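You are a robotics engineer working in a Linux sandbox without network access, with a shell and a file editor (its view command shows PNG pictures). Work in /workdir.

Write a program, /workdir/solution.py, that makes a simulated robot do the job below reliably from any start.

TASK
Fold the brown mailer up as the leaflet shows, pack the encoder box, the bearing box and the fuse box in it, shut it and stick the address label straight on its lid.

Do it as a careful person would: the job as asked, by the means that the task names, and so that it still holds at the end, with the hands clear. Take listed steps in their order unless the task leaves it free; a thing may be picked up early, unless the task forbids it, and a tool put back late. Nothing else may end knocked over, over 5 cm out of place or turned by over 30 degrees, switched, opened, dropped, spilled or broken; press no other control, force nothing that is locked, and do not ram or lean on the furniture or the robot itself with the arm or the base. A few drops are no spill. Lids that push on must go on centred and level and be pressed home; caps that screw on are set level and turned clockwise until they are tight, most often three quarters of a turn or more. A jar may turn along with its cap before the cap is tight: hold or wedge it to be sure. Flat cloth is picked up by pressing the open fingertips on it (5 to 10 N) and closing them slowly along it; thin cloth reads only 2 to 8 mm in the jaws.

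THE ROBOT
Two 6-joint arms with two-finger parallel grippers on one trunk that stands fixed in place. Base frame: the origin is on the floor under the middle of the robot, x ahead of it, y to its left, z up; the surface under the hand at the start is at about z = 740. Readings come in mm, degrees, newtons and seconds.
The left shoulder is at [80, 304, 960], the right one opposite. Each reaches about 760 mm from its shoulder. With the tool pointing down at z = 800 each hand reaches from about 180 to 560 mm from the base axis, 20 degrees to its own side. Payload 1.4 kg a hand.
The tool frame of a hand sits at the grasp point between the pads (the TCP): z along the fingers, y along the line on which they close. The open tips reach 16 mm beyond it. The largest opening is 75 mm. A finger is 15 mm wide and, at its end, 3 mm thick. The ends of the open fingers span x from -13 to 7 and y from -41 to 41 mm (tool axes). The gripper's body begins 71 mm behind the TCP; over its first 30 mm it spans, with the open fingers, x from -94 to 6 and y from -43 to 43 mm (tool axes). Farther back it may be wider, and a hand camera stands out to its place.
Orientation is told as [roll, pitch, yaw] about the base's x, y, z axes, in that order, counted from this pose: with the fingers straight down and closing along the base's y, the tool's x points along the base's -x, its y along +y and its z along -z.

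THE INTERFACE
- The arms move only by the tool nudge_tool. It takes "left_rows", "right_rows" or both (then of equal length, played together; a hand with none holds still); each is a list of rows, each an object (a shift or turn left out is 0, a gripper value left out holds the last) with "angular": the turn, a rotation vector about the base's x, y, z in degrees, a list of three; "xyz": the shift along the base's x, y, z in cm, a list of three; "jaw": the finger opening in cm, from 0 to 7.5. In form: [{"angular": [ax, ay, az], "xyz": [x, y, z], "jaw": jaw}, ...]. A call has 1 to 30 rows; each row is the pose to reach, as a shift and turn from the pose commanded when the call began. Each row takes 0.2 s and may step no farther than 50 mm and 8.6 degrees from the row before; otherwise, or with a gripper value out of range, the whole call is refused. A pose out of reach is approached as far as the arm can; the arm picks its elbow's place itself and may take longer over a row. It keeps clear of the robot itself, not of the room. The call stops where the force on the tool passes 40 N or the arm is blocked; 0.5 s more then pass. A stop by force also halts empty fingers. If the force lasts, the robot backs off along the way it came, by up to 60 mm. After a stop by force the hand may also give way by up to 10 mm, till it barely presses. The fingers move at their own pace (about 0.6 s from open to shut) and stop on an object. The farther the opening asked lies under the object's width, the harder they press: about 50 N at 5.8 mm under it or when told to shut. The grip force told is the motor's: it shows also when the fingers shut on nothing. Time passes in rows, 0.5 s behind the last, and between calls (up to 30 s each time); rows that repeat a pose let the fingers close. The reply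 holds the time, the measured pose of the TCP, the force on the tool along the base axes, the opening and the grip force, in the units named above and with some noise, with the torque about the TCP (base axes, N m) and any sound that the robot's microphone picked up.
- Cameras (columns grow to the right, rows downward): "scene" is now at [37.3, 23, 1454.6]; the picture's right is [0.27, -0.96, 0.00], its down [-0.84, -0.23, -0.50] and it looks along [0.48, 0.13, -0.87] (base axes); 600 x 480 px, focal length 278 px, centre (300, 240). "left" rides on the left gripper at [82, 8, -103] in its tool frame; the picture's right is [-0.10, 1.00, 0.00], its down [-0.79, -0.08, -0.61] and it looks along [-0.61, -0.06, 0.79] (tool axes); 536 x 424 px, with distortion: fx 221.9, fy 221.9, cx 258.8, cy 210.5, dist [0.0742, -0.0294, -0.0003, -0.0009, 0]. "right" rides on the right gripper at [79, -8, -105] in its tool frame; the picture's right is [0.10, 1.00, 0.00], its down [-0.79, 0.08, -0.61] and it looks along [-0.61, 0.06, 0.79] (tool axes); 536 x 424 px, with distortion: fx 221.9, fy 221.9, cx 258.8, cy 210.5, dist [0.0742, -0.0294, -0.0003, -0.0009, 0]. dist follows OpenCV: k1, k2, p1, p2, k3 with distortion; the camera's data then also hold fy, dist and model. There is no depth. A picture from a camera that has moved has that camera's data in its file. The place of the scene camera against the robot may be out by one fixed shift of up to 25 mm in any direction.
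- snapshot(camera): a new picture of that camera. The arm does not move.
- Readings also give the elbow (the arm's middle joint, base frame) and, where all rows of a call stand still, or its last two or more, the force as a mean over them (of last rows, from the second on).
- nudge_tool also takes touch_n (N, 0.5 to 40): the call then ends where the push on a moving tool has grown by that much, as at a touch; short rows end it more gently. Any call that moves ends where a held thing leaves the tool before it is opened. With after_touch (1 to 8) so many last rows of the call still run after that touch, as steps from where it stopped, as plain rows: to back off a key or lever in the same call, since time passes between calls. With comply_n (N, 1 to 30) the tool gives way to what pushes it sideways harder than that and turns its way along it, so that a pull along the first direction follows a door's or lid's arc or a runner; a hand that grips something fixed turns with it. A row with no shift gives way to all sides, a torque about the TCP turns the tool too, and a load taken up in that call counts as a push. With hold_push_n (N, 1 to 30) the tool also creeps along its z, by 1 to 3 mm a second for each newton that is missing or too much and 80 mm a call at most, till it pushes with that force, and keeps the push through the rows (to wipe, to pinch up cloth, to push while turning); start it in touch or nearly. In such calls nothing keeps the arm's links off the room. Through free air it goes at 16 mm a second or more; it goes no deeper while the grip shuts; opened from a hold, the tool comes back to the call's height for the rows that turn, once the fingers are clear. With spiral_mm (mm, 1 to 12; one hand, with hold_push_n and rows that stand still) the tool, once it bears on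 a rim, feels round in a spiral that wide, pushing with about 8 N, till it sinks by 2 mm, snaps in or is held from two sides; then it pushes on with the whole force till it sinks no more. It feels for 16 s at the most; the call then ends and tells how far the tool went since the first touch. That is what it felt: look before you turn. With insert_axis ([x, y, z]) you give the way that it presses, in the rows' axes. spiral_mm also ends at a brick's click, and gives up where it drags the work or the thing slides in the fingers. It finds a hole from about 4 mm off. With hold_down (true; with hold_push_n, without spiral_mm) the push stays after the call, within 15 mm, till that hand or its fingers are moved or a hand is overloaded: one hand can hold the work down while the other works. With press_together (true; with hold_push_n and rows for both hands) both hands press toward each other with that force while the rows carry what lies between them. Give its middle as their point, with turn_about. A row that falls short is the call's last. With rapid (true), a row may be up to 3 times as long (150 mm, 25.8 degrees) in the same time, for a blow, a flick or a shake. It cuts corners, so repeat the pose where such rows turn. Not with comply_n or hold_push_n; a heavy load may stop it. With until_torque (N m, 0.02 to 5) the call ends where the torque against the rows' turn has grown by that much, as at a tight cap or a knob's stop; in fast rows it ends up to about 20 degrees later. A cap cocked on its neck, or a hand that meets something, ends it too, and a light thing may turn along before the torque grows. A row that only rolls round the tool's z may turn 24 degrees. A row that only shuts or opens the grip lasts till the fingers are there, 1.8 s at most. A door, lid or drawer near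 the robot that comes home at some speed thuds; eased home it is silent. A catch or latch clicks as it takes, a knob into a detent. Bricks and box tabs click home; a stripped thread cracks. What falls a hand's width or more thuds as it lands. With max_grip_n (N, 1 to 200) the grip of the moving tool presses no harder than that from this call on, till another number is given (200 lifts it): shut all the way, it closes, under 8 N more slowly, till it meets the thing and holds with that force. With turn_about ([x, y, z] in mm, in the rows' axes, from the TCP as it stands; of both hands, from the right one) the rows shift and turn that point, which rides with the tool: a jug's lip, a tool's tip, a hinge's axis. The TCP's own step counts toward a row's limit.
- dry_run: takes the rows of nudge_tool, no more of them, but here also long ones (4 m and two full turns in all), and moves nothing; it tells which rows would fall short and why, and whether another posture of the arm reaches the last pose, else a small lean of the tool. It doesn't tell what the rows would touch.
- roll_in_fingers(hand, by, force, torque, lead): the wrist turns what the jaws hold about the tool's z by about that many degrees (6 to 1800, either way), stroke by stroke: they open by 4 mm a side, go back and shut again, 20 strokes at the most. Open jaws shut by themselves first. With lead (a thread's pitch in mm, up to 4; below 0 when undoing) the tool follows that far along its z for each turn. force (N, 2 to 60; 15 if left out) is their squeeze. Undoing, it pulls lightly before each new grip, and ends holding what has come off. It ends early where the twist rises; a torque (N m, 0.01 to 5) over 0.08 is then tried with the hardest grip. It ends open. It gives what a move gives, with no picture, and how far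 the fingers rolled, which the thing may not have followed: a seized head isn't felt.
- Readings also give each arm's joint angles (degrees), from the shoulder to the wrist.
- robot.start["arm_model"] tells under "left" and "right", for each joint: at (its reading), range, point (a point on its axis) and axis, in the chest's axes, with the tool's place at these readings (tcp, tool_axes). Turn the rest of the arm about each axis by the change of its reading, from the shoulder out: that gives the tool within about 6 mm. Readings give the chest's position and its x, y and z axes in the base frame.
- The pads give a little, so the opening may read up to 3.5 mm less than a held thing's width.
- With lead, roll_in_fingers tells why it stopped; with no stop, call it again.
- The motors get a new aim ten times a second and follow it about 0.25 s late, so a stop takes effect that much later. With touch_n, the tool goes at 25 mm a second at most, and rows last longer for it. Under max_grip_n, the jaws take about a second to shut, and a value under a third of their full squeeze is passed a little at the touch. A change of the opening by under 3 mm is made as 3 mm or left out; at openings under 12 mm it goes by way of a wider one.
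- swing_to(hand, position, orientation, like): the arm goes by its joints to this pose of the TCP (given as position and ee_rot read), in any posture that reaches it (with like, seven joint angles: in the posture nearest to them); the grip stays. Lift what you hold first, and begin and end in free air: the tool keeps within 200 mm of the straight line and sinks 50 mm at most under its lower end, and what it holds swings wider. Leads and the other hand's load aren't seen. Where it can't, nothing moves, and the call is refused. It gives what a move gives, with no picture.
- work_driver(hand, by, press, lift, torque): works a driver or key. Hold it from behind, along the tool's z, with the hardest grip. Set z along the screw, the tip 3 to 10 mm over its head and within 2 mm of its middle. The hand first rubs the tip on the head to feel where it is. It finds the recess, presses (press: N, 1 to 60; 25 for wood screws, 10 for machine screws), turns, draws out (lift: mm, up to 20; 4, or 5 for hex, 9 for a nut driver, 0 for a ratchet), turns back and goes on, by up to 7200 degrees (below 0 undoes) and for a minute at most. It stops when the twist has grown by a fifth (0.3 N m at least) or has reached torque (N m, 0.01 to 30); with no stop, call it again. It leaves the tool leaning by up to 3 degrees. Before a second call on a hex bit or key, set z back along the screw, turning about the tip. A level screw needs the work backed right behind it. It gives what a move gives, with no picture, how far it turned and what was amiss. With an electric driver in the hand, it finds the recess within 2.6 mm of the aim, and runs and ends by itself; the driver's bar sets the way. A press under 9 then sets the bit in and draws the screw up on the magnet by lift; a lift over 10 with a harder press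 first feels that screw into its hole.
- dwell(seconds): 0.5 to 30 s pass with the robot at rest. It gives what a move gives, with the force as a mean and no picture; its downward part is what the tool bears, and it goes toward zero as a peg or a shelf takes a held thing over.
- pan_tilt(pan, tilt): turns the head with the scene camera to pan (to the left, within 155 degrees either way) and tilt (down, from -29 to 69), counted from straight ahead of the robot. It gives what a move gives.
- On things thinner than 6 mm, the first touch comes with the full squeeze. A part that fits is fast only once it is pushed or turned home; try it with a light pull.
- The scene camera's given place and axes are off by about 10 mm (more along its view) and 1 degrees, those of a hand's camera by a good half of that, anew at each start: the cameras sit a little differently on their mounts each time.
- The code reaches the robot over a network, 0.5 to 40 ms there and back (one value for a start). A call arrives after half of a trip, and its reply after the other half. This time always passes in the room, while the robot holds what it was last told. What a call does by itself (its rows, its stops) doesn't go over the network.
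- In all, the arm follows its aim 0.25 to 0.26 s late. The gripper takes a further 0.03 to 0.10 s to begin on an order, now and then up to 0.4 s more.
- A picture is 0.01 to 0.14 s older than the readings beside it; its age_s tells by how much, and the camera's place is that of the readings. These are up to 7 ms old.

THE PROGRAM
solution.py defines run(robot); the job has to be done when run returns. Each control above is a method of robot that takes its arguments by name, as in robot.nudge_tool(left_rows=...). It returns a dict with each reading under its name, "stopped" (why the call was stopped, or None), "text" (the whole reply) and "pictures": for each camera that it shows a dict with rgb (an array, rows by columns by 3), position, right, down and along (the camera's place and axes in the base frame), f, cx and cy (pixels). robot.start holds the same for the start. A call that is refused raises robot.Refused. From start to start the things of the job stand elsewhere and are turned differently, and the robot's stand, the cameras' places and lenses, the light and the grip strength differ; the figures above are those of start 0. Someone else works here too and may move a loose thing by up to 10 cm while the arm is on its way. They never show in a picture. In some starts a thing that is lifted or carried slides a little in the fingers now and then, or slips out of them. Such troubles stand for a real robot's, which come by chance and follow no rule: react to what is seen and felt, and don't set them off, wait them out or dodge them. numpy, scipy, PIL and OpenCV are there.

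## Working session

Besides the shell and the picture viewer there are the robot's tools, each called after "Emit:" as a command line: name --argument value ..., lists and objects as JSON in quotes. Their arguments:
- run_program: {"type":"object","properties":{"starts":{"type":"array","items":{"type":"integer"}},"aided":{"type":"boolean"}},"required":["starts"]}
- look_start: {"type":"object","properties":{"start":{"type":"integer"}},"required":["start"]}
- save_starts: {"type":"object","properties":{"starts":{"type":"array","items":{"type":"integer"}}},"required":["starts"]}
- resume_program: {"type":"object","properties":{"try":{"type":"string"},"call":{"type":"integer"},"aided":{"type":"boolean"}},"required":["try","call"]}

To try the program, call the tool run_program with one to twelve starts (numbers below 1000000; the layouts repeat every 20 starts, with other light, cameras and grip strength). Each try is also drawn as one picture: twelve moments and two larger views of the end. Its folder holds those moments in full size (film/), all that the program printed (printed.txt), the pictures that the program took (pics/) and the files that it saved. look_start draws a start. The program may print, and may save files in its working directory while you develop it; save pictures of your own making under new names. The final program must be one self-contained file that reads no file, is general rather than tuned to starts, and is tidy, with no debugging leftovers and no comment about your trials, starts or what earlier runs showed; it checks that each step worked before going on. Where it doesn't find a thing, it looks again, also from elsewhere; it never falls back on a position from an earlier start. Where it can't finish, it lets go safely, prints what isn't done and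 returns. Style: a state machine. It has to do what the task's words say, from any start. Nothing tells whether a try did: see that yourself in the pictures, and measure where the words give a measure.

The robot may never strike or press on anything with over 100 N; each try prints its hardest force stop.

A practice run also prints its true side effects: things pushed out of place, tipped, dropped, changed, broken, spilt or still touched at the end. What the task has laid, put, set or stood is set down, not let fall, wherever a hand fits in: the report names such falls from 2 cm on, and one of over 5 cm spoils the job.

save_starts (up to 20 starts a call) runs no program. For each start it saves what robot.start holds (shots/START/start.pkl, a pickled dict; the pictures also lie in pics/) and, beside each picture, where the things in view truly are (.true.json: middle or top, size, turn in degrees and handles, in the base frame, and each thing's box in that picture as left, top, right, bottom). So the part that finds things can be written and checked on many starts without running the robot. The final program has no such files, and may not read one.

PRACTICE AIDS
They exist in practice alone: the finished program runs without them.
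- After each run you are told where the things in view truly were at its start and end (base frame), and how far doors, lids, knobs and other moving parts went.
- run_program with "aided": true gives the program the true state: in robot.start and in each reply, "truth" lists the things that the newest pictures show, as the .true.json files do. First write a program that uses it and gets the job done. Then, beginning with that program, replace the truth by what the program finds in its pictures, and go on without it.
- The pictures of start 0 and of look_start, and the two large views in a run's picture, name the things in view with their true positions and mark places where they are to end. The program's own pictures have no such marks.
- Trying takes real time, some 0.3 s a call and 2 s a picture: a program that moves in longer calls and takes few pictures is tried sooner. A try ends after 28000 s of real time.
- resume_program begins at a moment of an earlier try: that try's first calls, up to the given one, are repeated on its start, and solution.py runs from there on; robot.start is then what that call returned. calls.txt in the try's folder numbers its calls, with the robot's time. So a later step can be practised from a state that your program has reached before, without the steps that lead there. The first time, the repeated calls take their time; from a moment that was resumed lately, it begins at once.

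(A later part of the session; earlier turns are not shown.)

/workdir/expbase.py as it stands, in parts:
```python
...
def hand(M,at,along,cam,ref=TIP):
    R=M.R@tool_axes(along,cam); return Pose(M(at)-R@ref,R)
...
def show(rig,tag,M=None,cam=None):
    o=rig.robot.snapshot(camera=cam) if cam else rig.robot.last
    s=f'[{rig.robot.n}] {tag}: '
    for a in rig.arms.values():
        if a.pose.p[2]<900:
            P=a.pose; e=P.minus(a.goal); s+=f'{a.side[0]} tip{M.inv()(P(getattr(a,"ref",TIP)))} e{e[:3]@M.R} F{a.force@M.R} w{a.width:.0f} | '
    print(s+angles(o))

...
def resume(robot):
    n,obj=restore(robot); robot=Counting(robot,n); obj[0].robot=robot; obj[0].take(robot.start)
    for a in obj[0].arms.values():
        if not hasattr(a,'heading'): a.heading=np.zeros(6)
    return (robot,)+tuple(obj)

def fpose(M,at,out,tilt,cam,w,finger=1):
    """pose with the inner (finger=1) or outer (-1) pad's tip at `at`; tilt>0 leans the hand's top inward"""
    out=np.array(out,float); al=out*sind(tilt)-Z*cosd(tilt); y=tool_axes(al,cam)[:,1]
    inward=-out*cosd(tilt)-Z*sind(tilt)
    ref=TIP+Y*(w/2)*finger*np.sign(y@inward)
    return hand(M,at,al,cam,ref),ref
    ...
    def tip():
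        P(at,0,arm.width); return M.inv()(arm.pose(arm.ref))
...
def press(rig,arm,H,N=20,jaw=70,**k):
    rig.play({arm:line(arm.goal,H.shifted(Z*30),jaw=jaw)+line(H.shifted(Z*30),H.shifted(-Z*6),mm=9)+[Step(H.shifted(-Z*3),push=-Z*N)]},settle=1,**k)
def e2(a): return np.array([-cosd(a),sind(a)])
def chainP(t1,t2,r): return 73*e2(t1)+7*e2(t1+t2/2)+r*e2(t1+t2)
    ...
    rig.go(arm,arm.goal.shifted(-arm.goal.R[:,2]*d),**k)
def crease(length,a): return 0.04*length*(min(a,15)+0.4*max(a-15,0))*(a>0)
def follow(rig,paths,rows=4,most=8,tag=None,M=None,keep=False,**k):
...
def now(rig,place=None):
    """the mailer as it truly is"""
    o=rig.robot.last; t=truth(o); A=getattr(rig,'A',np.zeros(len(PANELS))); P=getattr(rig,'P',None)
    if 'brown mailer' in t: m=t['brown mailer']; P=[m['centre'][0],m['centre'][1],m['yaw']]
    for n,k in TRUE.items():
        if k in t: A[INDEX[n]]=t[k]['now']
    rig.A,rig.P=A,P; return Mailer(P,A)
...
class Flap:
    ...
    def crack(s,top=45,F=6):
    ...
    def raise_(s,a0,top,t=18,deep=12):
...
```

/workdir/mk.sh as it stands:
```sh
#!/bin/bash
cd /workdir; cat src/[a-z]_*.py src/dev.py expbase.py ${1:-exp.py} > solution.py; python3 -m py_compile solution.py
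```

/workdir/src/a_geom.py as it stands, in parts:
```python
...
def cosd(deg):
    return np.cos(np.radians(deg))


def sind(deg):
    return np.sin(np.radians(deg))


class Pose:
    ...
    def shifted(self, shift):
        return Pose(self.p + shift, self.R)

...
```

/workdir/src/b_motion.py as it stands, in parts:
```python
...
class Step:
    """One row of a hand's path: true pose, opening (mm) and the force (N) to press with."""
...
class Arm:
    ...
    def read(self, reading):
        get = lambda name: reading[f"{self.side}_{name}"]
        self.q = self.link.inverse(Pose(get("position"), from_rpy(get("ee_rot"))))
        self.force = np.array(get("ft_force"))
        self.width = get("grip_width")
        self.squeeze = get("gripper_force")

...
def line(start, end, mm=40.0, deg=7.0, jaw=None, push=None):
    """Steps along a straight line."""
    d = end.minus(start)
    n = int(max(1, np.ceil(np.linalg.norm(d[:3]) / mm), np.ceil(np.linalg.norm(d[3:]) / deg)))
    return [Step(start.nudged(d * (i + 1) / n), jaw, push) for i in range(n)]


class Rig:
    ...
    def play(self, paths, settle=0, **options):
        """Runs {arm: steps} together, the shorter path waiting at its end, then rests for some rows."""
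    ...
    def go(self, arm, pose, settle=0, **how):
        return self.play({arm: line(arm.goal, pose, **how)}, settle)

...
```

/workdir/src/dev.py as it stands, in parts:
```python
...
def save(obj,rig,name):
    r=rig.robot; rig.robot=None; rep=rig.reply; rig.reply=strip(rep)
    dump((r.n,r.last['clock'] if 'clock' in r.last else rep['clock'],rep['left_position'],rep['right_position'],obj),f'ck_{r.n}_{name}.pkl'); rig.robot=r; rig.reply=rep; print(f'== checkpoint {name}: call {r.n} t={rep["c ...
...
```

```bash
cd /workdir && cat > p.sh <<'E'
#!/bin/bash
# p.sh [n lines] : printed text of the newest run without the holder's column
d=$(ls -d runs/*|tail -1); sed -E "s/\| ${H:-r} tip[^|]*//" $d/printed.txt | head -${1:-100}
E
chmod +x p.sh; ./p.sh 19
```

```text
restored /workdir/runs/025_start4/ck_31_cal.pkl 0.2
[32] hold: r tip[ 70.9 -15.6  -0.6] e[ 0.9 -5.4  2.4] F[-2.3  1.  16.3] w70 | M[381, 39, 741] -94 t0 
[34] down: l tip[-131.6  -77.4   -3.1] e[ 0.1  0.5 -0.4] F[-0.4  0.4  6. ] w45 | M[381, 39, 741] -93 t0 
[35] edge: l tip[-125.6  -80.8   -2.8] e[ 1.  -2.6  0.1] F[-6.  -2.5  0.1] w45 | M[380, 38, 741] -93 t0 
[36] lift25: l tip[-121.3  -82.6   13.1] e[ 0.3 -4.2 -1.9] F[-7.3 -0.2 -1.9] w45 | M[380, 38, 741] -93 t0 Lfe=23
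[37] lift50: l tip[-111.2  -82.6   28.2] e[-0.6 -4.2 -2.1] F[-5.  -0.4 -1.6] w45 | M[380, 38, 741] -93 t0 Lfe=48
[38] off: l tip[-131.8  -77.9   15.7] e[ 0.2 -0.1  0. ] F[ 2.1  4.6 -0.1] w45 | M[380, 38, 741] -93 t0 Lfe=20
[39] under: l tip[-122.6  -77.2    0.7] e[-1.4  0.8 -0.8] F[-2.2 -3.6  1.5] w45 | M[380, 38, 741] -93 t0 Lfe=20
[40] raise5 load[-0.3 -0.  -0.3]: l tip[-109.4  -77.5   18.5] e[0.8 0.6 0.5] F[-3.1 -0.7 -2.6] w45 | M[380, 38, 741] -93 t0 Lfe=50
[41] raise10 load[-1.2  0.1  0.5]: l tip[-89.5 -78.3  26.7] e[ 2.  -0.2 -1.8] F[-2.9  1.1 -4. ] w45 | M[380, 38, 742] -93 t0 Lfe=83
[42] raise15 load[-2.4  0.3  1.4]: l tip[-71.  -79.1  28.2] e[ 4.9 -0.8  0. ] F[-4.1 -4.4  1.2] w45 | M[380, 38, 741] -93 t0 Lfe=116
[43] raise20 load[-3.6  0.4  2.6]: l tip[-61.6 -78.1  20.8] e[ 3.1 -0.  -1. ] F[-2.6 -3.   2.8] w45 | M[380, 38, 741] -93 t0 Lfe=138
[44] free: l tip[-78.  -77.5  95.6] e[-0.4  2.3  3.6] F[ 1.2 -1.1 -2.8] w45 | M[379, 38, 741] -93 t0 Lfe=70
[46] down: l tip[-243.3    1.6   -2.8] e[ 1.   1.6 -0. ] F[0.7 1.6 7. ] w60 | M[379, 38, 741] -93 t0 
[47] edge: l tip[-241.9    1.2   -3.8] e[-2.4  1.  -1.3] F[-6.3  1.6  0.7] w60 | M[379, 38, 741] -93 t0 
[48] lift30: l tip[-232.9    0.7   32.7] e[-0.9  0.7 -1. ] F[-6.5  1.  -0.9] w60 | M[379, 38, 741] -93 t0 Lt=14 Li=14
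[49] lift62: l tip[-206.1    0.9   61.4] e[-2.   0.6 -0.6] F[-4.5 -0.   1.3] w60 | M[379, 37, 741] -93 t0 Lt=12 Li=48
[50] off: l tip[-245.     0.2   30.3] e[-1.4  0.4 -2.7] F[0.3 0.6 1.6] w60 | M[379, 37, 741] -93 t0 Li=20
[51] free: l tip[-252.1   -5.8  114.8] e[0.4 0.1 1.8] F[ 0.9 -0.5 -2. ] w60 | M[379, 37, 741] -93 t0 Li=20
```

```bash
cd /workdir && python3 - <<'E'
s=open('expbase.py').read()
s=s.replace("def crease(length,a): return 0.04*length*(min(a,15)+0.4*max(a-15,0))*(a>0)","def crease(length,a): return 0.04*length*min(a,15)*(a>0)")
s+='''
def pinch_wall(rig,arm,M,s,e,top=91,t0=0,t1=20,a=22,h=42,grip=7):
    """e: -1 front, +1 back; tilt>0: hand's top toward the robot"""
    def P(phi,t,du=0):
        c=np.array([s*(85+du),e*(46.5+h*cosd(phi)-a*sind(phi)),-1.5+h*sind(phi)+a*cosd(phi)]); arm.ref=np.array([-1.,0,9])
        return hand(M,c,[0,sind(t),-cosd(t)],-Y,arm.ref)
    S=P(0,t0)
    rig.play({arm:line(arm.goal,P(0,t0,6).shifted(Z*55),jaw=50)+line(P(0,t0,6).shifted(Z*55),P(0,t0,4),mm=15)+[Step(S)]},settle=1); show(rig,'over ear',M)
    rig.play({arm:[Step(S,jaw=0)]*3},settle=3,max_grip_n=grip); show(rig,'pinched',M)
    W=lambda f:M.R@np.array([0,-e*(h*sind(f)+a*cosd(f)),h*cosd(f)-a*sind(f)])*150/(a*a+h*h)
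    follow(rig,{arm:[Step(P(f,t0+(t1-t0)*f/top),push=W(f)) for f in np.linspace(4,top,16)]},rows=4,tag='wall',M=M)
    rig.play({arm:[Step(arm.goal,jaw=14)]*2+line(arm.goal,arm.goal.shifted(-arm.goal.R[:,2]*70),mm=20)},settle=1,max_grip_n=200); show(rig,'free',M)
def curl(rig,arm,M,s,start,key,r=50):
    def step(t1,t2,t,share):
        a=t1+t2; p=chainP(t1,t2,r)-3*np.array([sind(a),cosd(a)]); n1=np.array([sind(t1),cosd(t1)])
        w=float(np.clip(share*((p@n1+1.5)/sind(t1+t)-1.5),0,75))
        P,arm.ref=fpose(M,[s*(88.2-p[0]),0,p[1]-1.5],s*X,-t,-Y,w+3); return Step(P,jaw=w if w>12 else 0 if share<1 else 12)
    key=np.array([(*start,key[0][2],0)]+key,float); S=step(*key[0]).pose; A=S.shifted(M.R@[s*40,0,-5])
    rig.play({arm:line(arm.goal,A.shifted(Z*70+M.R@[s*10,0,0]),jaw=0)+line(A.shifted(Z*70+M.R@[s*10,0,0]),A,mm=25)+line(A,S,mm=10)},settle=1); show(rig,'behind',M)
    for k0,k1 in zip(key,key[1:]):
        rig.play({arm:[step(*(k0+(k1-k0)*x)) for x in np.arange(1,6)/5]},settle=1); show(rig,f'curl{k1}',M)
'''
open('expbase.py','w').write(s)
E
cat > exp.py <<'E'
def run(robot):
    robot,rig,M=resume(robot); L,R=rig.left,rig.right
    press(rig,R,hand(M,[70,-10,0],[-.45,0,-1],X)); show(rig,'hold',M)
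    f=Flap(rig,L,now(rig).pose,[-85,-78,0],-X,41.7,67,-Y,45); f.crack(50)
    f.M=now(rig).pose; f.raise_(now(rig)['ear',-1,-1],138)
    rig.go(L,L.goal.shifted(M.R@[-15,0,60]),settle=1); show(rig,'free',M)
    save((rig,M),rig,'ear')
    pinch_wall(rig,L,now(rig).pose,-1,-1,t0=5,t1=-15)
    save((rig,M),rig,'wall')
    rig.go(L,L.goal.shifted(M.R@[-100,0,20]))
    f=Flap(rig,L,now(rig).pose,[-168,0,0],-X,71.4,88,-Y,60); f.crack(100)
    rig.go(L,L.goal.shifted(M.R@[-25,0,50]),settle=1); show(rig,'free',M)
    save((rig,M),rig,'crack')
    m=now(rig); t2=m['top',-1]+m['inner',-1]
    curl(rig,L,m.pose,-1,(0,t2),[(12,75,38,0),(35,90,38,0),(60,90,38,.3),(80,95,32,1),(88,130,15,1),(90,165,4,1),(90,178,0,1)])
    rig.play({L:[Step(L.goal,jaw=0)]*3},settle=2,max_grip_n=20); show(rig,'pinch',M,'left')
    save((rig,M),rig,'closed')
    rig.play({L:[Step(L.goal,jaw=30)]*3},settle=2); show(rig,'open',M,'left')
    rig.go(L,L.goal.shifted(Z*100),mm=15,settle=1); show(rig,'free',M,'left')
E
./mk.sh
```

```text
(no output)
```

Emit:
resume_program --try "025_start4" --call 31 --aided true

```text
start 4: the program ran to its end; ended at 119 s after 42 calls; force stops 0; side effects: parcel is still touched; parcel front is still touched; picture: runs/030_start4/film.png
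truly, at the start (base frame, mm): brown mailer middle [381.0, 39.0, 741.0], turned -94.0 degrees; encoder box middle [578.0, 373.0, 748.0], turned 28.0 degrees; brown mailer inside top [385.0, 39.0, 743.0], turned -94.0 degrees; bearing box middle [576.0, 457.0, 748.0], turned 180.0 degrees; fuse box middle [517.0, 258.0, 748.0], turned -120.0 degrees; address label middle [377.0, -287.0, 815.0], turned -67.0 degrees; label feeder middle [420.0, -268.0, 777.0], turned -67.0 degrees; brown mailer right inner wall middle [368.0, -165.0, 741.0], turned to -0.0 degrees (shut 90.0, open 0.0); brown mailer right wall top middle [371.0, -126.0, 741.0], turned to -0.0 degrees (shut 90.0, open 0.0); brown mailer right outer wall middle [373.0, -86.0, 741.0], turned to -0.0 degrees (shut 90.0, open 0.0); brown mailer right front ear middle [293.0, -61.0, 741.0], turned to -0.0 degrees (shut 90.0, open 0.0); brown mailer right back ear middle [456.0, -71.0, 741.0], turned to 0.0 degrees (shut 90.0, open 0.0); brown mailer left inner wall middle [394.0, 242.0, 741.0], turned to -0.0 degrees (shut 90.0, open 0.0); brown mailer right lid wing middle [537.0, -74.0, 741.0], turned to 0.0 degrees (shut 90.0, open 0.0)
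truly, at the end (base frame, mm): brown mailer middle [383.0, 35.0, 741.0], turned -95.0 degrees; encoder box middle [578.0, 373.0, 748.0], turned 28.0 degrees; brown mailer inside top [387.0, 34.0, 743.0], turned -95.0 degrees; bearing box middle [576.0, 457.0, 748.0], turned 180.0 degrees; fuse box middle [517.0, 258.0, 748.0], turned -120.0 degrees; address label middle [377.0, -287.0, 815.0], turned -67.0 degrees; brown mailer right outer wall middle [371.0, -90.0, 742.0], turned to 0.5 degrees (shut 90.0, open 0.0); brown mailer right front ear middle [292.0, -63.0, 743.0], turned to 0.5 degrees (shut 90.0, open 0.0); brown mailer right wall top middle [368.0, -130.0, 742.0], turned to -0.0 degrees (shut 90.0, open 0.0); brown mailer right back ear middle [454.0, -78.0, 742.0], turned to 1.1 degrees (shut 90.0, open 0.0); brown mailer front wall middle [300.0, 42.0, 743.0], turned to 2.1 degrees (shut 90.0, open 0.0); brown mailer left inner wall middle [398.0, 201.0, 796.0], turned to 73.0 degrees (shut 90.0, open 0.0); brown mailer back wall middle [466.0, 27.0, 742.0], turned to 0.0 degrees (shut 90.0, open 0.0); brown mailer right inner wall middle [364.0, -168.0, 742.0], turned to -0.0 degrees (shut 90.0, open 0.0); brown mailer left outer wall middle [394.0, 158.0, 750.0], turned to 13.4 degrees (shut 90.0, open 0.0); brown mailer left front ear middle [311.0, 134.0, 762.0], turned to 67.0 degrees (shut 90.0, open 0.0)
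truly, parts that move: brown mailer right inner wall turns from 90 (shut) to 0 (open) degrees: -0 at the start, -0 to -0 on the way, -0 at the end; brown mailer right wall top turns from 90 (shut) to 0 (open) degrees: -0 at the start, -0 to -0 on the way, -0 at the end; brown mailer right outer wall turns from 90 (shut) to 0 (open) degrees: -0 at the start, -0 to 1.5 on the way, 0.5 at the end; brown mailer right front ear turns from 90 (shut) to 0 (open) degrees: -0 at the start, -0 to 0.5 on the way, 0.5 at the end; brown mailer right back ear turns from 90 (shut) to 0 (open) degrees: 0 at the start, 0 to 1.2 on the way, 1.1 at the end; brown mailer left inner wall turns from 90 (shut) to 0 (open) degrees: -0 at the start, -0 to 144.6 on the way, 73 at the end; brown mailer right lid wing turns from 90 (shut) to 0 (open) degrees: 0 at the start, 0 to 0 on the way, 0 at the end; brown mailer left wall top turns from 90 (shut) to 0 (open) degrees: -0 at the start, -0 to 15.1 on the way, 2.1 at the end
3.4 -5.6  2.3] F[-1.9  1.8 18.2] w70 | M[383, 35, 741] -95 t0 F=2 Lt=2 Li=41 Rbe=1
== checkpoint crack: call 59 t=97.8
[60] behind: l tip[-208.7    0.7   30.3] e[-1.9  0.6 -2.1] F[-3.6  5.4 -1.6] w0 | r tip[ 70.3 -16.8  -0.8] e[ 3.7 -5.5  2.3] F[-2.4  1.1 17.1] w70 | M[383, 35, 741] -95 t0 F=2 Lt=3 Li=45 Rbe=1
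[61] curl[12. 75. 38.  0.]: l tip[-172.5    0.3   65.7] e[-2.6  0.3 -2.9] F[-2.8  5.4 -1.6] w0 | r tip[ 70.4 -16.8  -0.8] e[ 3.8 -5.5  2.3] F[-2.1  1.5 18.2] w70 | M[383, 35, 741] -95 t0 F=2 Lo=10 Lt=8 Li=68 Rbe=1
[62] curl[35. 90. 38.  0.]: l tip[-127.6    2.9   86.3] e[-4.4  2.7 -3.4] F[-2.6  5.8 -0.9] w0 | r tip[ 70.4 -16.9  -0.8] e[ 3.8 -5.6  2.3] F[-2.4  2.1 17.5] w70 | M[383, 35, 741] -95 t0 F=2 Lo=19 Lt=12 Li=90 Lfe=67 Rbe=1
[63] curl[60.  90.  38.   0.3]: l tip[-85.3   1.7  92.6] e[-4.1  1.7 -3.2] F[-1.5  3.5 -0.3] w16 | r tip[ 70.4 -16.9  -0.8] e[ 3.8 -5.6  2.3] F[-0.4  1.7 18.3] w70 | M[383, 35, 741] -95 t0 F=2 Lo=36 Lt=12 Li=99 Lfe=67 Rbe=1
[64] curl[80. 95. 32.  1.]: l tip[-49.    1.6  83.6] e[-2.   1.6  0.3] F[-2.6 -0.4  2.2] w60 | r tip[ 70.4 -16.9  -0.8] e[ 3.8 -5.6  2.3] F[-1.4  2.1 18.4] w70 | M[383, 35, 741] -95 t0 F=2 Lo=22 Lt=12 Li=129 Lfe=67 Rbe=1
[65] curl[ 88. 130.  15.   1.]: l tip[-42.7   0.9  48.7] e[0.6 0.9 2.3] F[-1.7 -5.8  1.1] w48 | r tip[ 70.8 -16.7  -0.6] e[ 4.2 -5.4  2.4] F[-1.   0.7 18.4] w70 | M[383, 35, 741] -95 t0 F=2 Lo=15 Lt=10 Li=145 Lfe=67 Rbe=1
[66] curl[ 90. 165.   4.   1.]: l tip[-65.4  -1.8  25.4] e[-0.  -1.6  0.5] F[-3.  -5.6  1. ] w23 | r tip[ 70.8 -16.7  -0.6] e[ 4.2 -5.4  2.4] F[-2.   0.7 18. ] w70 | M[383, 35, 741] -95 t0 F=2 Lo=13 Lt=2 Li=73 Lfe=67 Rbe=1
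[67] curl[ 90. 178.   0.   1.]: l tip[-77.2  -1.9  21.8] e[-0.7 -1.7 -0. ] F[-2.8 -6.3  0.4] w12 | r tip[ 70.8 -16.7  -0.6] e[ 4.2 -5.4  2.4] F[-1.7  1.  18.4] w70 | M[383, 35, 741] -95 t0 F=2 Lo=13 Lt=2 Li=73 Lfe=67 Rbe=1
[69] pinch: l tip[-72.1   1.8  21.4] e[ 0.5 -1.7 -0.3] F[-0.6 -3.2 -0.2] w0 | r tip[ 74.3 -15.7  -0.6] e[ 4.1 -5.5  2.4] F[-1.6  1.5 17.5] w70 | M[383, 35, 741] -95 t0 F=2 Lo=13 Lt=2 Li=73 Lfe=67 Rbe=1
== checkpoint closed: call 69 t=115.0
[71] open: l tip[-71.9   1.8  21.3] e[ 0.7 -1.7 -0.4] F[ 0.  -0.3 -1. ] w30 | r tip[ 74.3 -15.7  -0.6] e[ 4.1 -5.5  2.4] F[-2.3  2.2 18.1] w70 | M[383, 35, 741] -95 t0 F=2 Lo=13 Lt=2 Li=73 Lfe=67 Rbe=1
[73] free: l tip[-72.6   1.6 122. ] e[-0.1 -1.9  0.2] F[ 0.6 -0.7 -3.3] w30 | r tip[ 74.3 -15.9  -0.6] e[ 4.  -5.7  2.5] F[-0.7  1.2 18.6] w70 | M[383, 35, 741] -95 t0 F=2 Lo=13 Li=73 Lfe=67 Rbe=1
```

```bash
cd /workdir && ./p.sh | tail -n +12 | head -22
```

```text
[43] raise20 load[-0.   0.1  1.1]: l tip[-65.3 -78.9  21.6] e[-1.3 -0.7  0.6] F[-2.3 -3.1  2.4] w45 | M[380, 38, 741] -93 t0 Lfe=133
[44] free: l tip[-76.9 -76.6  83.9] e[-0.4  3.1  2.9] F[ 0.9  0.1 -1.9] w45 | M[380, 38, 741] -93 t0 Lfe=67
== checkpoint ear: call 44 t=73.2
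[45] over ear: l tip[-86.  -93.5  20.9] e[-1.1 -4.8  0.5] F[-3.1 -4.3  0.2] w50 | M[380, 38, 741] -93 t0 Lfe=67
[46] pinched: l tip[-84.8 -89.3  20.3] e[ 0.2 -0.7 -0.2] F[-1.6 -0.3  1. ] w26 | M[380, 38, 741] -93 t0 Lfe=74
[47] wall4 load[ 0.4 -1.5 -1. ]: l tip[-84.6 -61.2  37.3] e[ 0.3 15.8  2.9] F[-2.2 -4.   0.8] w2 | M[380, 38, 742] -93 t0 Lfe=91
[48] wall8 load[ 0.4 -1.9 -0.1]: l tip[-84.8 -57.5  41.1] e[ 0.2  3.3 -2.5] F[-1.7 -4.6 -0.7] w3 | M[380, 38, 743] -93 t1 F=6 Lfe=89 Ro=1 Rbe=1
[49] wall12 load[ 0.1 -0.9  1. ]: l tip[-84.7 -51.3  42.5] e[ 0.3 -9.  -3.3] F[-1.4 -8.2 -0.4] w3 | M[381, 37, 743] -94 t1 F=11 Lfe=89 Ro=2 Rbe=1
[50] wall16 load[-0.1  1.   1.6]: l tip[-85.2 -40.4  40.6] e[ -0.2 -16.    0.4] F[ -1.9 -11.7   0.4] w3 | M[384, 36, 742] -96 t0 F=18 Lfe=89 Ro=1 Rbe=1
[51] free: l tip[-85.9  -6.1 104.8] e[-0.9 -0.3 -2.9] F[ 0.9 -0.4 -3.6] w14 | M[384, 36, 741] -96 t0 F=2 Lfe=67 Rbe=1
== checkpoint wall: call 51 t=85.5
[54] down: l tip[-244.5    1.6   -3.2] e[-0.   1.5 -0.6] F[ 0.  -0.1  6.3] w60 | M[384, 35, 741] -96 t0 F=2 Rbe=1
[55] edge: l tip[-242.7    1.1   -4.1] e[-3.1  1.  -1.6] F[-6.6  0.5 -0.6] w60 | M[384, 35, 741] -96 t0 F=2 Rbe=1
[56] lift48: l tip[-221.6   -0.2   49.5] e[-2.3 -0.2 -1.7] F[-4.8 -1.   0.1] w60 | M[383, 35, 741] -95 t0 F=2 Lt=15 Li=29 Rbe=1
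[57] lift100: l tip[-166.9    0.8   72.9] e[-7.7  0.6  1. ] F[-2.2 -4.6  6.8] w60 | M[383, 35, 741] -95 t0 F=2 Lt=6 Li=86 Lfe=67 Rbe=1
[58] off: l tip[-237.7    0.7   51.7] e[-6.1  1.  -0.3] F[0.1 0.3 1. ] w60 | M[383, 35, 741] -95 t0 F=2 Lt=2 Li=41 Rbe=1
[59] free: l tip[-255.3   12.9  105.4] e[-2.7  1.6  3.6] F[-0.2 -2.  -2.7] w60 | M[383, 35, 741] -95 t0 F=2 Lt=2 Li=41 Rbe=1
== checkpoint crack: call 59 t=97.8
[60] behind: l tip[-208.7    0.7   30.3] e[-1.9  0.6 -2.1] F[-3.6  5.4 -1.6] w0 | M[383, 35, 741] -95 t0 F=2 Lt=3 Li=45 Rbe=1
[61] curl[12. 75. 38.  0.]: l tip[-172.5    0.3   65.7] e[-2.6  0.3 -2.9] F[-2.8  5.4 -1.6] w0 | M[383, 35, 741] -95 t0 F=2 Lo=10 Lt=8 Li=68 Rbe=1
[62] curl[35. 90. 38.  0.]: l tip[-127.6    2.9   86.3] e[-4.4  2.7 -3.4] F[-2.6  5.8 -0.9] w0 | M[383, 35, 741] -95 t0 F=2 Lo=19 Lt=12 Li=90 Lfe=67 Rbe=1
[63] curl[60.  90.  38.   0.3]: l tip[-85.3   1.7  92.6] e[-4.1  1.7 -3.2] F[-1.5  3.5 -0.3] w16 | M[383, 35, 741] -95 t0 F=2 Lo=36 Lt=12 Li=99 Lfe=67 Rbe=1
```

```bash
cd /workdir && python3 - <<'E'
s=open('expbase.py').read()
a=s.index('def pinch_wall')
s=s[:a]+'''def pinch_wall(rig,arm,M,s,e,f0,t0,t1,a=26,h=35,grip=20):
    """e: -1 front, +1 back; tilt>0: hand's top toward the robot"""
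    def P(phi,du=0):
        t=t0+e*(phi-f0)
        c=np.array([s*(85+du),e*(46.5+h*cosd(phi)-a*sind(phi)),-1.5+h*sind(phi)+a*cosd(phi)]); arm.ref=np.array([-1.,0,9])
        return hand(M,c,[0,sind(t),-cosd(t)],-Y,arm.ref)
    S=P(f0); top=f0+abs(t1-t0); A=P(f0,6); A=A.shifted(-A.R[:,2]*55)
    rig.play({arm:line(arm.goal,A,jaw=50)+line(A,P(f0,4),mm=15)+[Step(S)]},settle=1); show(rig,'over ear',M)
    rig.play({arm:[Step(S,jaw=0)]},settle=4,max_grip_n=grip); show(rig,'pinched',M)
    follow(rig,{arm:[Step(P(f)) for f in np.linspace(f0+4,top,12)]},rows=6,tag='wall',M=M)
    rig.play({arm:[Step(arm.goal,jaw=30)]*3+line(arm.goal,arm.goal.shifted(-arm.goal.R[:,2]*60),mm=20)},settle=1,max_grip_n=200); show(rig,'free',M)
def curl(rig,arm,M,s,start,key,r=44):
    def step(t1,t2,t,w,share):
        a=t1+t2; b=max(a,96-t); p=chainP(t1,t2,71.4)-(71.4-r)*e2(b)-3*np.array([sind(b),cosd(b)]); n1=np.array([sind(t1),cosd(t1)])
        w=float(np.clip(w*(1-share)+share*((p@n1+1.5)/sind(t1+t)-1.5),0,75))
        P,arm.ref=fpose(M,[s*(88.2-p[0]),0,max(p[1]-1.5,2)],s*X,-t,-Y,w+3); return Step(P,jaw=w)
    key=np.array([(*start,key[0][2],0,0)]+key,float); S=step(*key[0]).pose; A=S.shifted(M.R@[s*30,0,2])
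    rig.play({arm:line(arm.goal,A.shifted(Z*70+M.R@[s*20,0,0]),jaw=0)+line(A.shifted(Z*70+M.R@[s*20,0,0]),A,mm=25)+line(A,S,mm=10)},settle=1); show(rig,'behind',M)
    for k0,k1 in zip(key,key[1:]):
        rig.play({arm:[step(*(k0+(k1-k0)*x)) for x in np.arange(1,6)/5]},settle=1); show(rig,f'curl{k1}',M)
'''
open('expbase.py','w').write(s)
E
cat > exp.py <<'E'
def run(robot):
    robot,rig,M=resume(robot); L,R=rig.left,rig.right
    pinch_wall(rig,L,now(rig).pose,-1,-1,0,30,-25)
    pinch_wall(rig,L,now(rig).pose,-1,-1,now(rig)['wall',-1],35,-25)
    save((rig,M),rig,'wall')
    rig.go(L,L.goal.shifted(M.R@[-100,0,20]))
    f=Flap(rig,L,now(rig).pose,[-168,0,0],-X,71.4,88,-Y,60); f.crack(62)
    rig.go(L,L.goal.shifted(M.R@[-15,0,40]),settle=1); show(rig,'free',M)
    save((rig,M),rig,'crack')
    m=now(rig); t2=m['top',-1]+m['inner',-1]
    curl(rig,L,m.pose,-1,(0,t2),[(15,32,40,0,0),(35,42,40,0,0),(55,52,40,75,0),(75,62,42,75,0),(85,80,40,75,1),(88,110,25,75,1),(90,140,10,75,1),(90,175,1,75,1)])
    rig.play({L:[Step(L.goal,jaw=0)]*3},settle=2,max_grip_n=20); show(rig,'pinch',M,'left')
    save((rig,M),rig,'closed')
    rig.play({L:[Step(L.goal,jaw=30)]*3},settle=2); show(rig,'open',M,'left')
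    rig.go(L,L.goal.shifted(Z*100),mm=15,settle=1); show(rig,'free',M,'left')
E
./mk.sh
```

```text
(no output)
```

Emit:
resume_program --try "030_start4" --call 44 --aided true

```text
start 4: the program ran to its end; ended at 120 s after 31 calls; force stops 0; side effects: parcel is still touched; parcel front is still touched; parcel left inner is still touched; picture: runs/031_start4/film.png
truly, at the start (base frame, mm): brown mailer middle [381.0, 39.0, 741.0], turned -94.0 degrees; encoder box middle [578.0, 373.0, 748.0], turned 28.0 degrees; brown mailer inside top [385.0, 39.0, 743.0], turned -94.0 degrees; bearing box middle [576.0, 457.0, 748.0], turned 180.0 degrees; fuse box middle [517.0, 258.0, 748.0], turned -120.0 degrees; address label middle [377.0, -287.0, 815.0], turned -67.0 degrees; label feeder middle [420.0, -268.0, 777.0], turned -67.0 degrees; brown mailer right inner wall middle [368.0, -165.0, 741.0], turned to -0.0 degrees (shut 90.0, open 0.0); brown mailer right wall top middle [371.0, -126.0, 741.0], turned to -0.0 degrees (shut 90.0, open 0.0); brown mailer right outer wall middle [373.0, -86.0, 741.0], turned to -0.0 degrees (shut 90.0, open 0.0); brown mailer right front ear middle [293.0, -61.0, 741.0], turned to -0.0 degrees (shut 90.0, open 0.0); brown mailer right back ear middle [456.0, -71.0, 741.0], turned to 0.0 degrees (shut 90.0, open 0.0); brown mailer left inner wall middle [394.0, 242.0, 741.0], turned to -0.0 degrees (shut 90.0, open 0.0); brown mailer right lid wing middle [537.0, -74.0, 741.0], turned to 0.0 degrees (shut 90.0, open 0.0)
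truly, at the end (base frame, mm): brown mailer middle [379.0, 37.0, 741.0], turned -93.0 degrees; encoder box middle [578.0, 373.0, 748.0], turned 28.0 degrees; brown mailer inside top [383.0, 37.0, 743.0], turned -93.0 degrees; bearing box middle [576.0, 457.0, 748.0], turned 180.0 degrees; fuse box middle [517.0, 258.0, 748.0], turned -120.0 degrees; address label middle [377.0, -287.0, 815.0], turned -67.0 degrees; brown mailer left inner wall middle [383.0, 114.0, 855.0], turned to 13.0 degrees (shut 90.0, open 0.0); brown mailer right outer wall middle [373.0, -88.0, 742.0], turned to 0.1 degrees (shut 90.0, open 0.0); brown mailer left wall top middle [384.0, 124.0, 818.0], turned to 3.0 degrees (shut 90.0, open 0.0); brown mailer right front ear middle [293.0, -64.0, 742.0], turned to 0.5 degrees (shut 90.0, open 0.0); brown mailer right wall top middle [371.0, -127.0, 742.0], turned to -0.0 degrees (shut 90.0, open 0.0); brown mailer right back ear middle [455.0, -72.0, 742.0], turned to 0.4 degrees (shut 90.0, open 0.0); brown mailer left outer wall middle [384.0, 125.0, 778.0], turned to 90.8 degrees (shut 90.0, open 0.0); brown mailer front wall middle [297.0, 42.0, 741.0], turned to 0.0 degrees (shut 90.0, open 0.0); brown mailer back wall middle [462.0, 33.0, 742.0], turned to 0.0 degrees (shut 90.0, open 0.0); brown mailer right inner wall middle [369.0, -166.0, 742.0], turned to -0.0 degrees (shut 90.0, open 0.0)
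truly, parts that move: brown mailer right inner wall turns from 90 (shut) to 0 (open) degrees: -0 at the start, -0 to -0 on the way, -0 at the end; brown mailer right wall top turns from 90 (shut) to 0 (open) degrees: -0 at the start, -0 to -0 on the way, -0 at the end; brown mailer right outer wall turns from 90 (shut) to 0 (open) degrees: -0 at the start, -0 to 0.6 on the way, 0.1 at the end; brown mailer right front ear turns from 90 (shut) to 0 (open) degrees: -0 at the start, -0 to 0.5 on the way, 0.5 at the end; brown mailer right back ear turns from 90 (shut) to 0 (open) degrees: 0 at the start, 0 to 0.5 on the way, 0.4 at the end; brown mailer left inner wall turns from 90 (shut) to 0 (open) degrees: -0 at the start, -0 to 33 on the way, 13 at the end; brown mailer right lid wing turns from 90 (shut) to 0 (open) degrees: 0 at the start, 0 to 0.4 on the way, 0.4 at the end; brown mailer left wall top turns from 90 (shut) to 0 (open) degrees: -0 at the start, -2.2 to 15.4 on the way, 3 at the end
tip[-233.7   -8.5   -2.2] e[-8.9 -8.  -4.2] F[-5.   4.2 -0.2] w0 | r tip[ 71.1 -15.9  -0.9] e[ 2.3 -6.4  2.2] F[-2.5  1.  18. ] w70 | M[379, 38, 741] -93 t0 Lt=2 Li=12
[62] curl[15. 32. 40.  0.  0.]: l tip[-211.4   -8.3   42.7] e[-10.6  -7.8  -6. ] F[-3.7  5.1 -2.1] w0 | r tip[ 71.1 -15.9  -0.9] e[ 2.3 -6.4  2.2] F[-1.3  0.9 17.6] w70 | M[379, 38, 741] -93 t0 Lo=5 Lt=12 Li=29
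[63] curl[35. 42. 40.  0.  0.]: l tip[-174.7   -8.5   80. ] e[-9.8 -8.  -8.3] F[-3.3  4.8 -2.3] w0 | r tip[ 71.2 -15.9  -0.9] e[ 2.4 -6.4  2.2] F[-2.3  1.7 17.6] w70 | M[379, 38, 741] -93 t0 Lo=26 Lt=15 Li=32
[64] curl[55. 52. 40. 75.  0.]: l tip[-129.7   -9.5  101.5] e[-8.5 -7.9 -6.3] F[-2.2  3.2  0.1] w75 | r tip[ 71.2 -15.9  -0.9] e[ 2.4 -6.4  2.2] F[-2.   1.4 17.6] w70 | M[379, 37, 741] -93 t0 Lo=58 Lt=11 Li=26
[65] curl[75. 62. 42. 75.  0.]: l tip[-80.7 -12.2 100.8] e[ -5.6 -10.7  -7.1] F[-1.9  3.6  0. ] w75 | r tip[ 71.2 -16.   -0.9] e[ 2.3 -6.4  2.2] F[-2.2  1.9 18.3] w70 | M[379, 37, 741] -93 t0 Lo=88 Lt=8 Li=20 Lfe=67
[66] curl[85. 80. 40. 75.  1.]: l tip[-51.9 -10.3  89. ] e[-2.8 -9.2 -3.1] F[-0.9  0.4  2.7] w58 | r tip[ 71.2 -16.   -0.9] e[ 2.3 -6.4  2.2] F[-1.5  2.  17.2] w70 | M[379, 37, 741] -93 t0 Lo=108 Lt=7 Li=19 Lfe=67
[67] curl[ 88. 110.  25.  75.   1.]: l tip[-43.7 -11.5  64. ] e[ -1.3 -10.5  -2. ] F[-1.2 -4.5  1.8] w52 | r tip[ 71.2 -16.1  -0.9] e[ 2.3 -6.6  2.2] F[-2.5  1.  17.3] w70 | M[379, 37, 741] -93 t0 Lo=125 Lt=4 Li=14 Lfe=67
[68] curl[ 90. 140.  10.  75.   1.]: l tip[-53.1 -10.5  41.3] e[-2.3 -9.4 -1.4] F[-2.5 -5.2  2.4] w38 | r tip[ 71.5 -15.9  -1.1] e[ 2.6 -6.4  2. ] F[-1.8  2.5 18.3] w70 | M[379, 37, 741] -93 t0 Lo=132 Lt=-2 Li=6 Lfe=67
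[69] curl[ 90. 175.   1.  75.   1.]: l tip[-82.5 -12.1  24.1] e[ -8.1 -11.3  -4.2] F[-3.8 -5.4  2.1] w14 | r tip[ 71.5 -15.9  -1.1] e[ 2.6 -6.4  2. ] F[-1.2  1.2 18.3] w70 | M[379, 37, 741] -93 t0 Lo=109 Lt=2 Li=11 Lfe=67
[71] pinch: l tip[-80.5 -13.8  23.3] e[-7.2 -9.8 -5. ] F[-1.5 -2.3  0.3] w0 | r tip[ 72.9 -16.6  -1.1] e[ 2.7 -6.3  2. ] F[-1.9  1.7 16.8] w70 | M[379, 37, 741] -93 t0 Lo=104 Lt=3 Li=13 Lfe=67
== checkpoint closed: call 71 t=116.5
[73] open: l tip[-81.9 -13.7  22.7] e[-8.5 -9.7 -5.6] F[-1.1 -1.5 -1.8] w30 | r tip[ 72.9 -16.6  -1.1] e[ 2.7 -6.3  2. ] F[-1.4  1.5 17.4] w70 | M[379, 37, 741] -93 t0 Lo=122 Lt=3 Li=13 Lfe=67
[75] free: l tip[-83.2 -13.  121.9] e[-9.7 -9.1 -6.2] F[-0.2  0.1 -3.4] w30 | r tip[ 72.9 -16.6  -1.1] e[ 2.7 -6.3  2. ] F[-1.8  1.7 18.3] w70 | M[379, 37, 741] -93 t0 Lo=91 Lt=3 Li=13
```

```bash
cd /workdir && ./p.sh | head -22
```

```text
restored /workdir/runs/030_start4/ck_44_ear.pkl 0.2
call cut short: None ["left hand out of reach, approached as far as the arm can: row 6 (row 6: the arm would meet the robot's body; short by 7.0 mm and 1.0 degrees)"]
[45] over ear: l tip[ -87.7 -106.5   65.3] e[0. 0. 0.] F[-0.1 -0.4  2.5] w50 | M[380, 38, 741] -93 t0 Lfe=67
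call cut short: None ["left hand out of reach, approached as far as the arm can: row 1 (row 1: the arm would meet the robot's body; short by 27.0 mm and 2.0 degrees)"]
[46] pinched: l tip[ -87.5 -104.1   65.7] e[0. 0. 0.] F[0.3 1.2 1.3] w30 | M[380, 38, 741] -93 t0 Lfe=67
call cut short: None ["left hand out of reach, approached as far as the arm can: row 1 (row 1: the arm would meet the robot's body; short by 25.0 mm and 2.0 degrees)"]
[48] free: l tip[ -94.  -134.8  112.2] e[-4.5 -1.3 -4.9] F[-1.6  0.7 -3.1] w30 | M[380, 38, 741] -93 t0 Lfe=67
call cut short: None ["left hand out of reach, approached as far as the arm can: row 2 (row 2: the arm would meet the robot's body; short by 14.0 mm and 2.0 degrees)"]
[49] over ear: l tip[ -98.7 -124.9   72.8] e[0. 0. 0.] F[1.  0.2 1.6] w50 | M[380, 38, 741] -93 t0 Lfe=67
call cut short: None ["left hand out of reach, approached as far as the arm can: row 1 (row 1: the arm would meet the robot's body; short by 37.0 mm and 2.0 degrees)"]
[50] pinched: l tip[ -96.  -120.3   74.7] e[0. 0. 0.] F[-0.4 -0.9  1.5] w32 | M[380, 38, 741] -93 t0 Lfe=67
call cut short: None ["left hand out of reach, approached as far as the arm can: row 1 (row 1: the arm would meet the robot's body; short by 35.0 mm and 2.0 degrees)"]
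[52] free: l tip[ -99.6 -151.5  120.9] e[-4.   2.2 -3.6] F[-1.5  0.2 -2.3] w30 | M[380, 38, 741] -93 t0 Lfe=67
== checkpoint wall: call 52 t=84.2
call cut short: None ["left hand out of reach, approached as far as the arm can: row 3 (row 3: the arm would meet the robot's body; short by 32.0 mm and 1.0 degrees)"]
[55] down: l tip[-250.3   -7.1   -3. ] e[-5.8 -7.2 -0.3] F[-0.1 -2.   9.5] w60 | M[380, 38, 741] -93 t0 
[56] edge: l tip[-245.6   -7.5   -3.8] e[-6.1 -7.6 -1.2] F[-5.5 -2.6  4.5] w61 | M[380, 38, 741] -93 t0 
[57] lift30: l tip[-236.9   -8.8   24.9] e[-4.4 -8.9 -8.7] F[-6.4 -0.6 -1.6] w61 | M[380, 38, 741] -93 t0 Lt=11 Li=11
[58] lift62: l tip[-218.1   -8.3   52.4] e[-13.2  -8.5 -10.1] F[-5.1 -0.2  0.4] w61 | M[379, 38, 741] -93 t0 Lt=15 Li=33
[59] off: l tip[-253.3   -8.3   24.7] e[-9.3 -8.2 -8.2] F[1.3 0.8 1.4] w60 | M[379, 38, 741] -93 t0 Lt=2 Li=12
[60] free: l tip[-265.1  -14.7   70. ] e[-7.2 -9.4 -2.9] F[ 1.3 -0.9 -2.2] w60 | M[379, 38, 741] -93 t0 Lt=2 Li=12
== checkpoint crack: call 60 t=97.6
```

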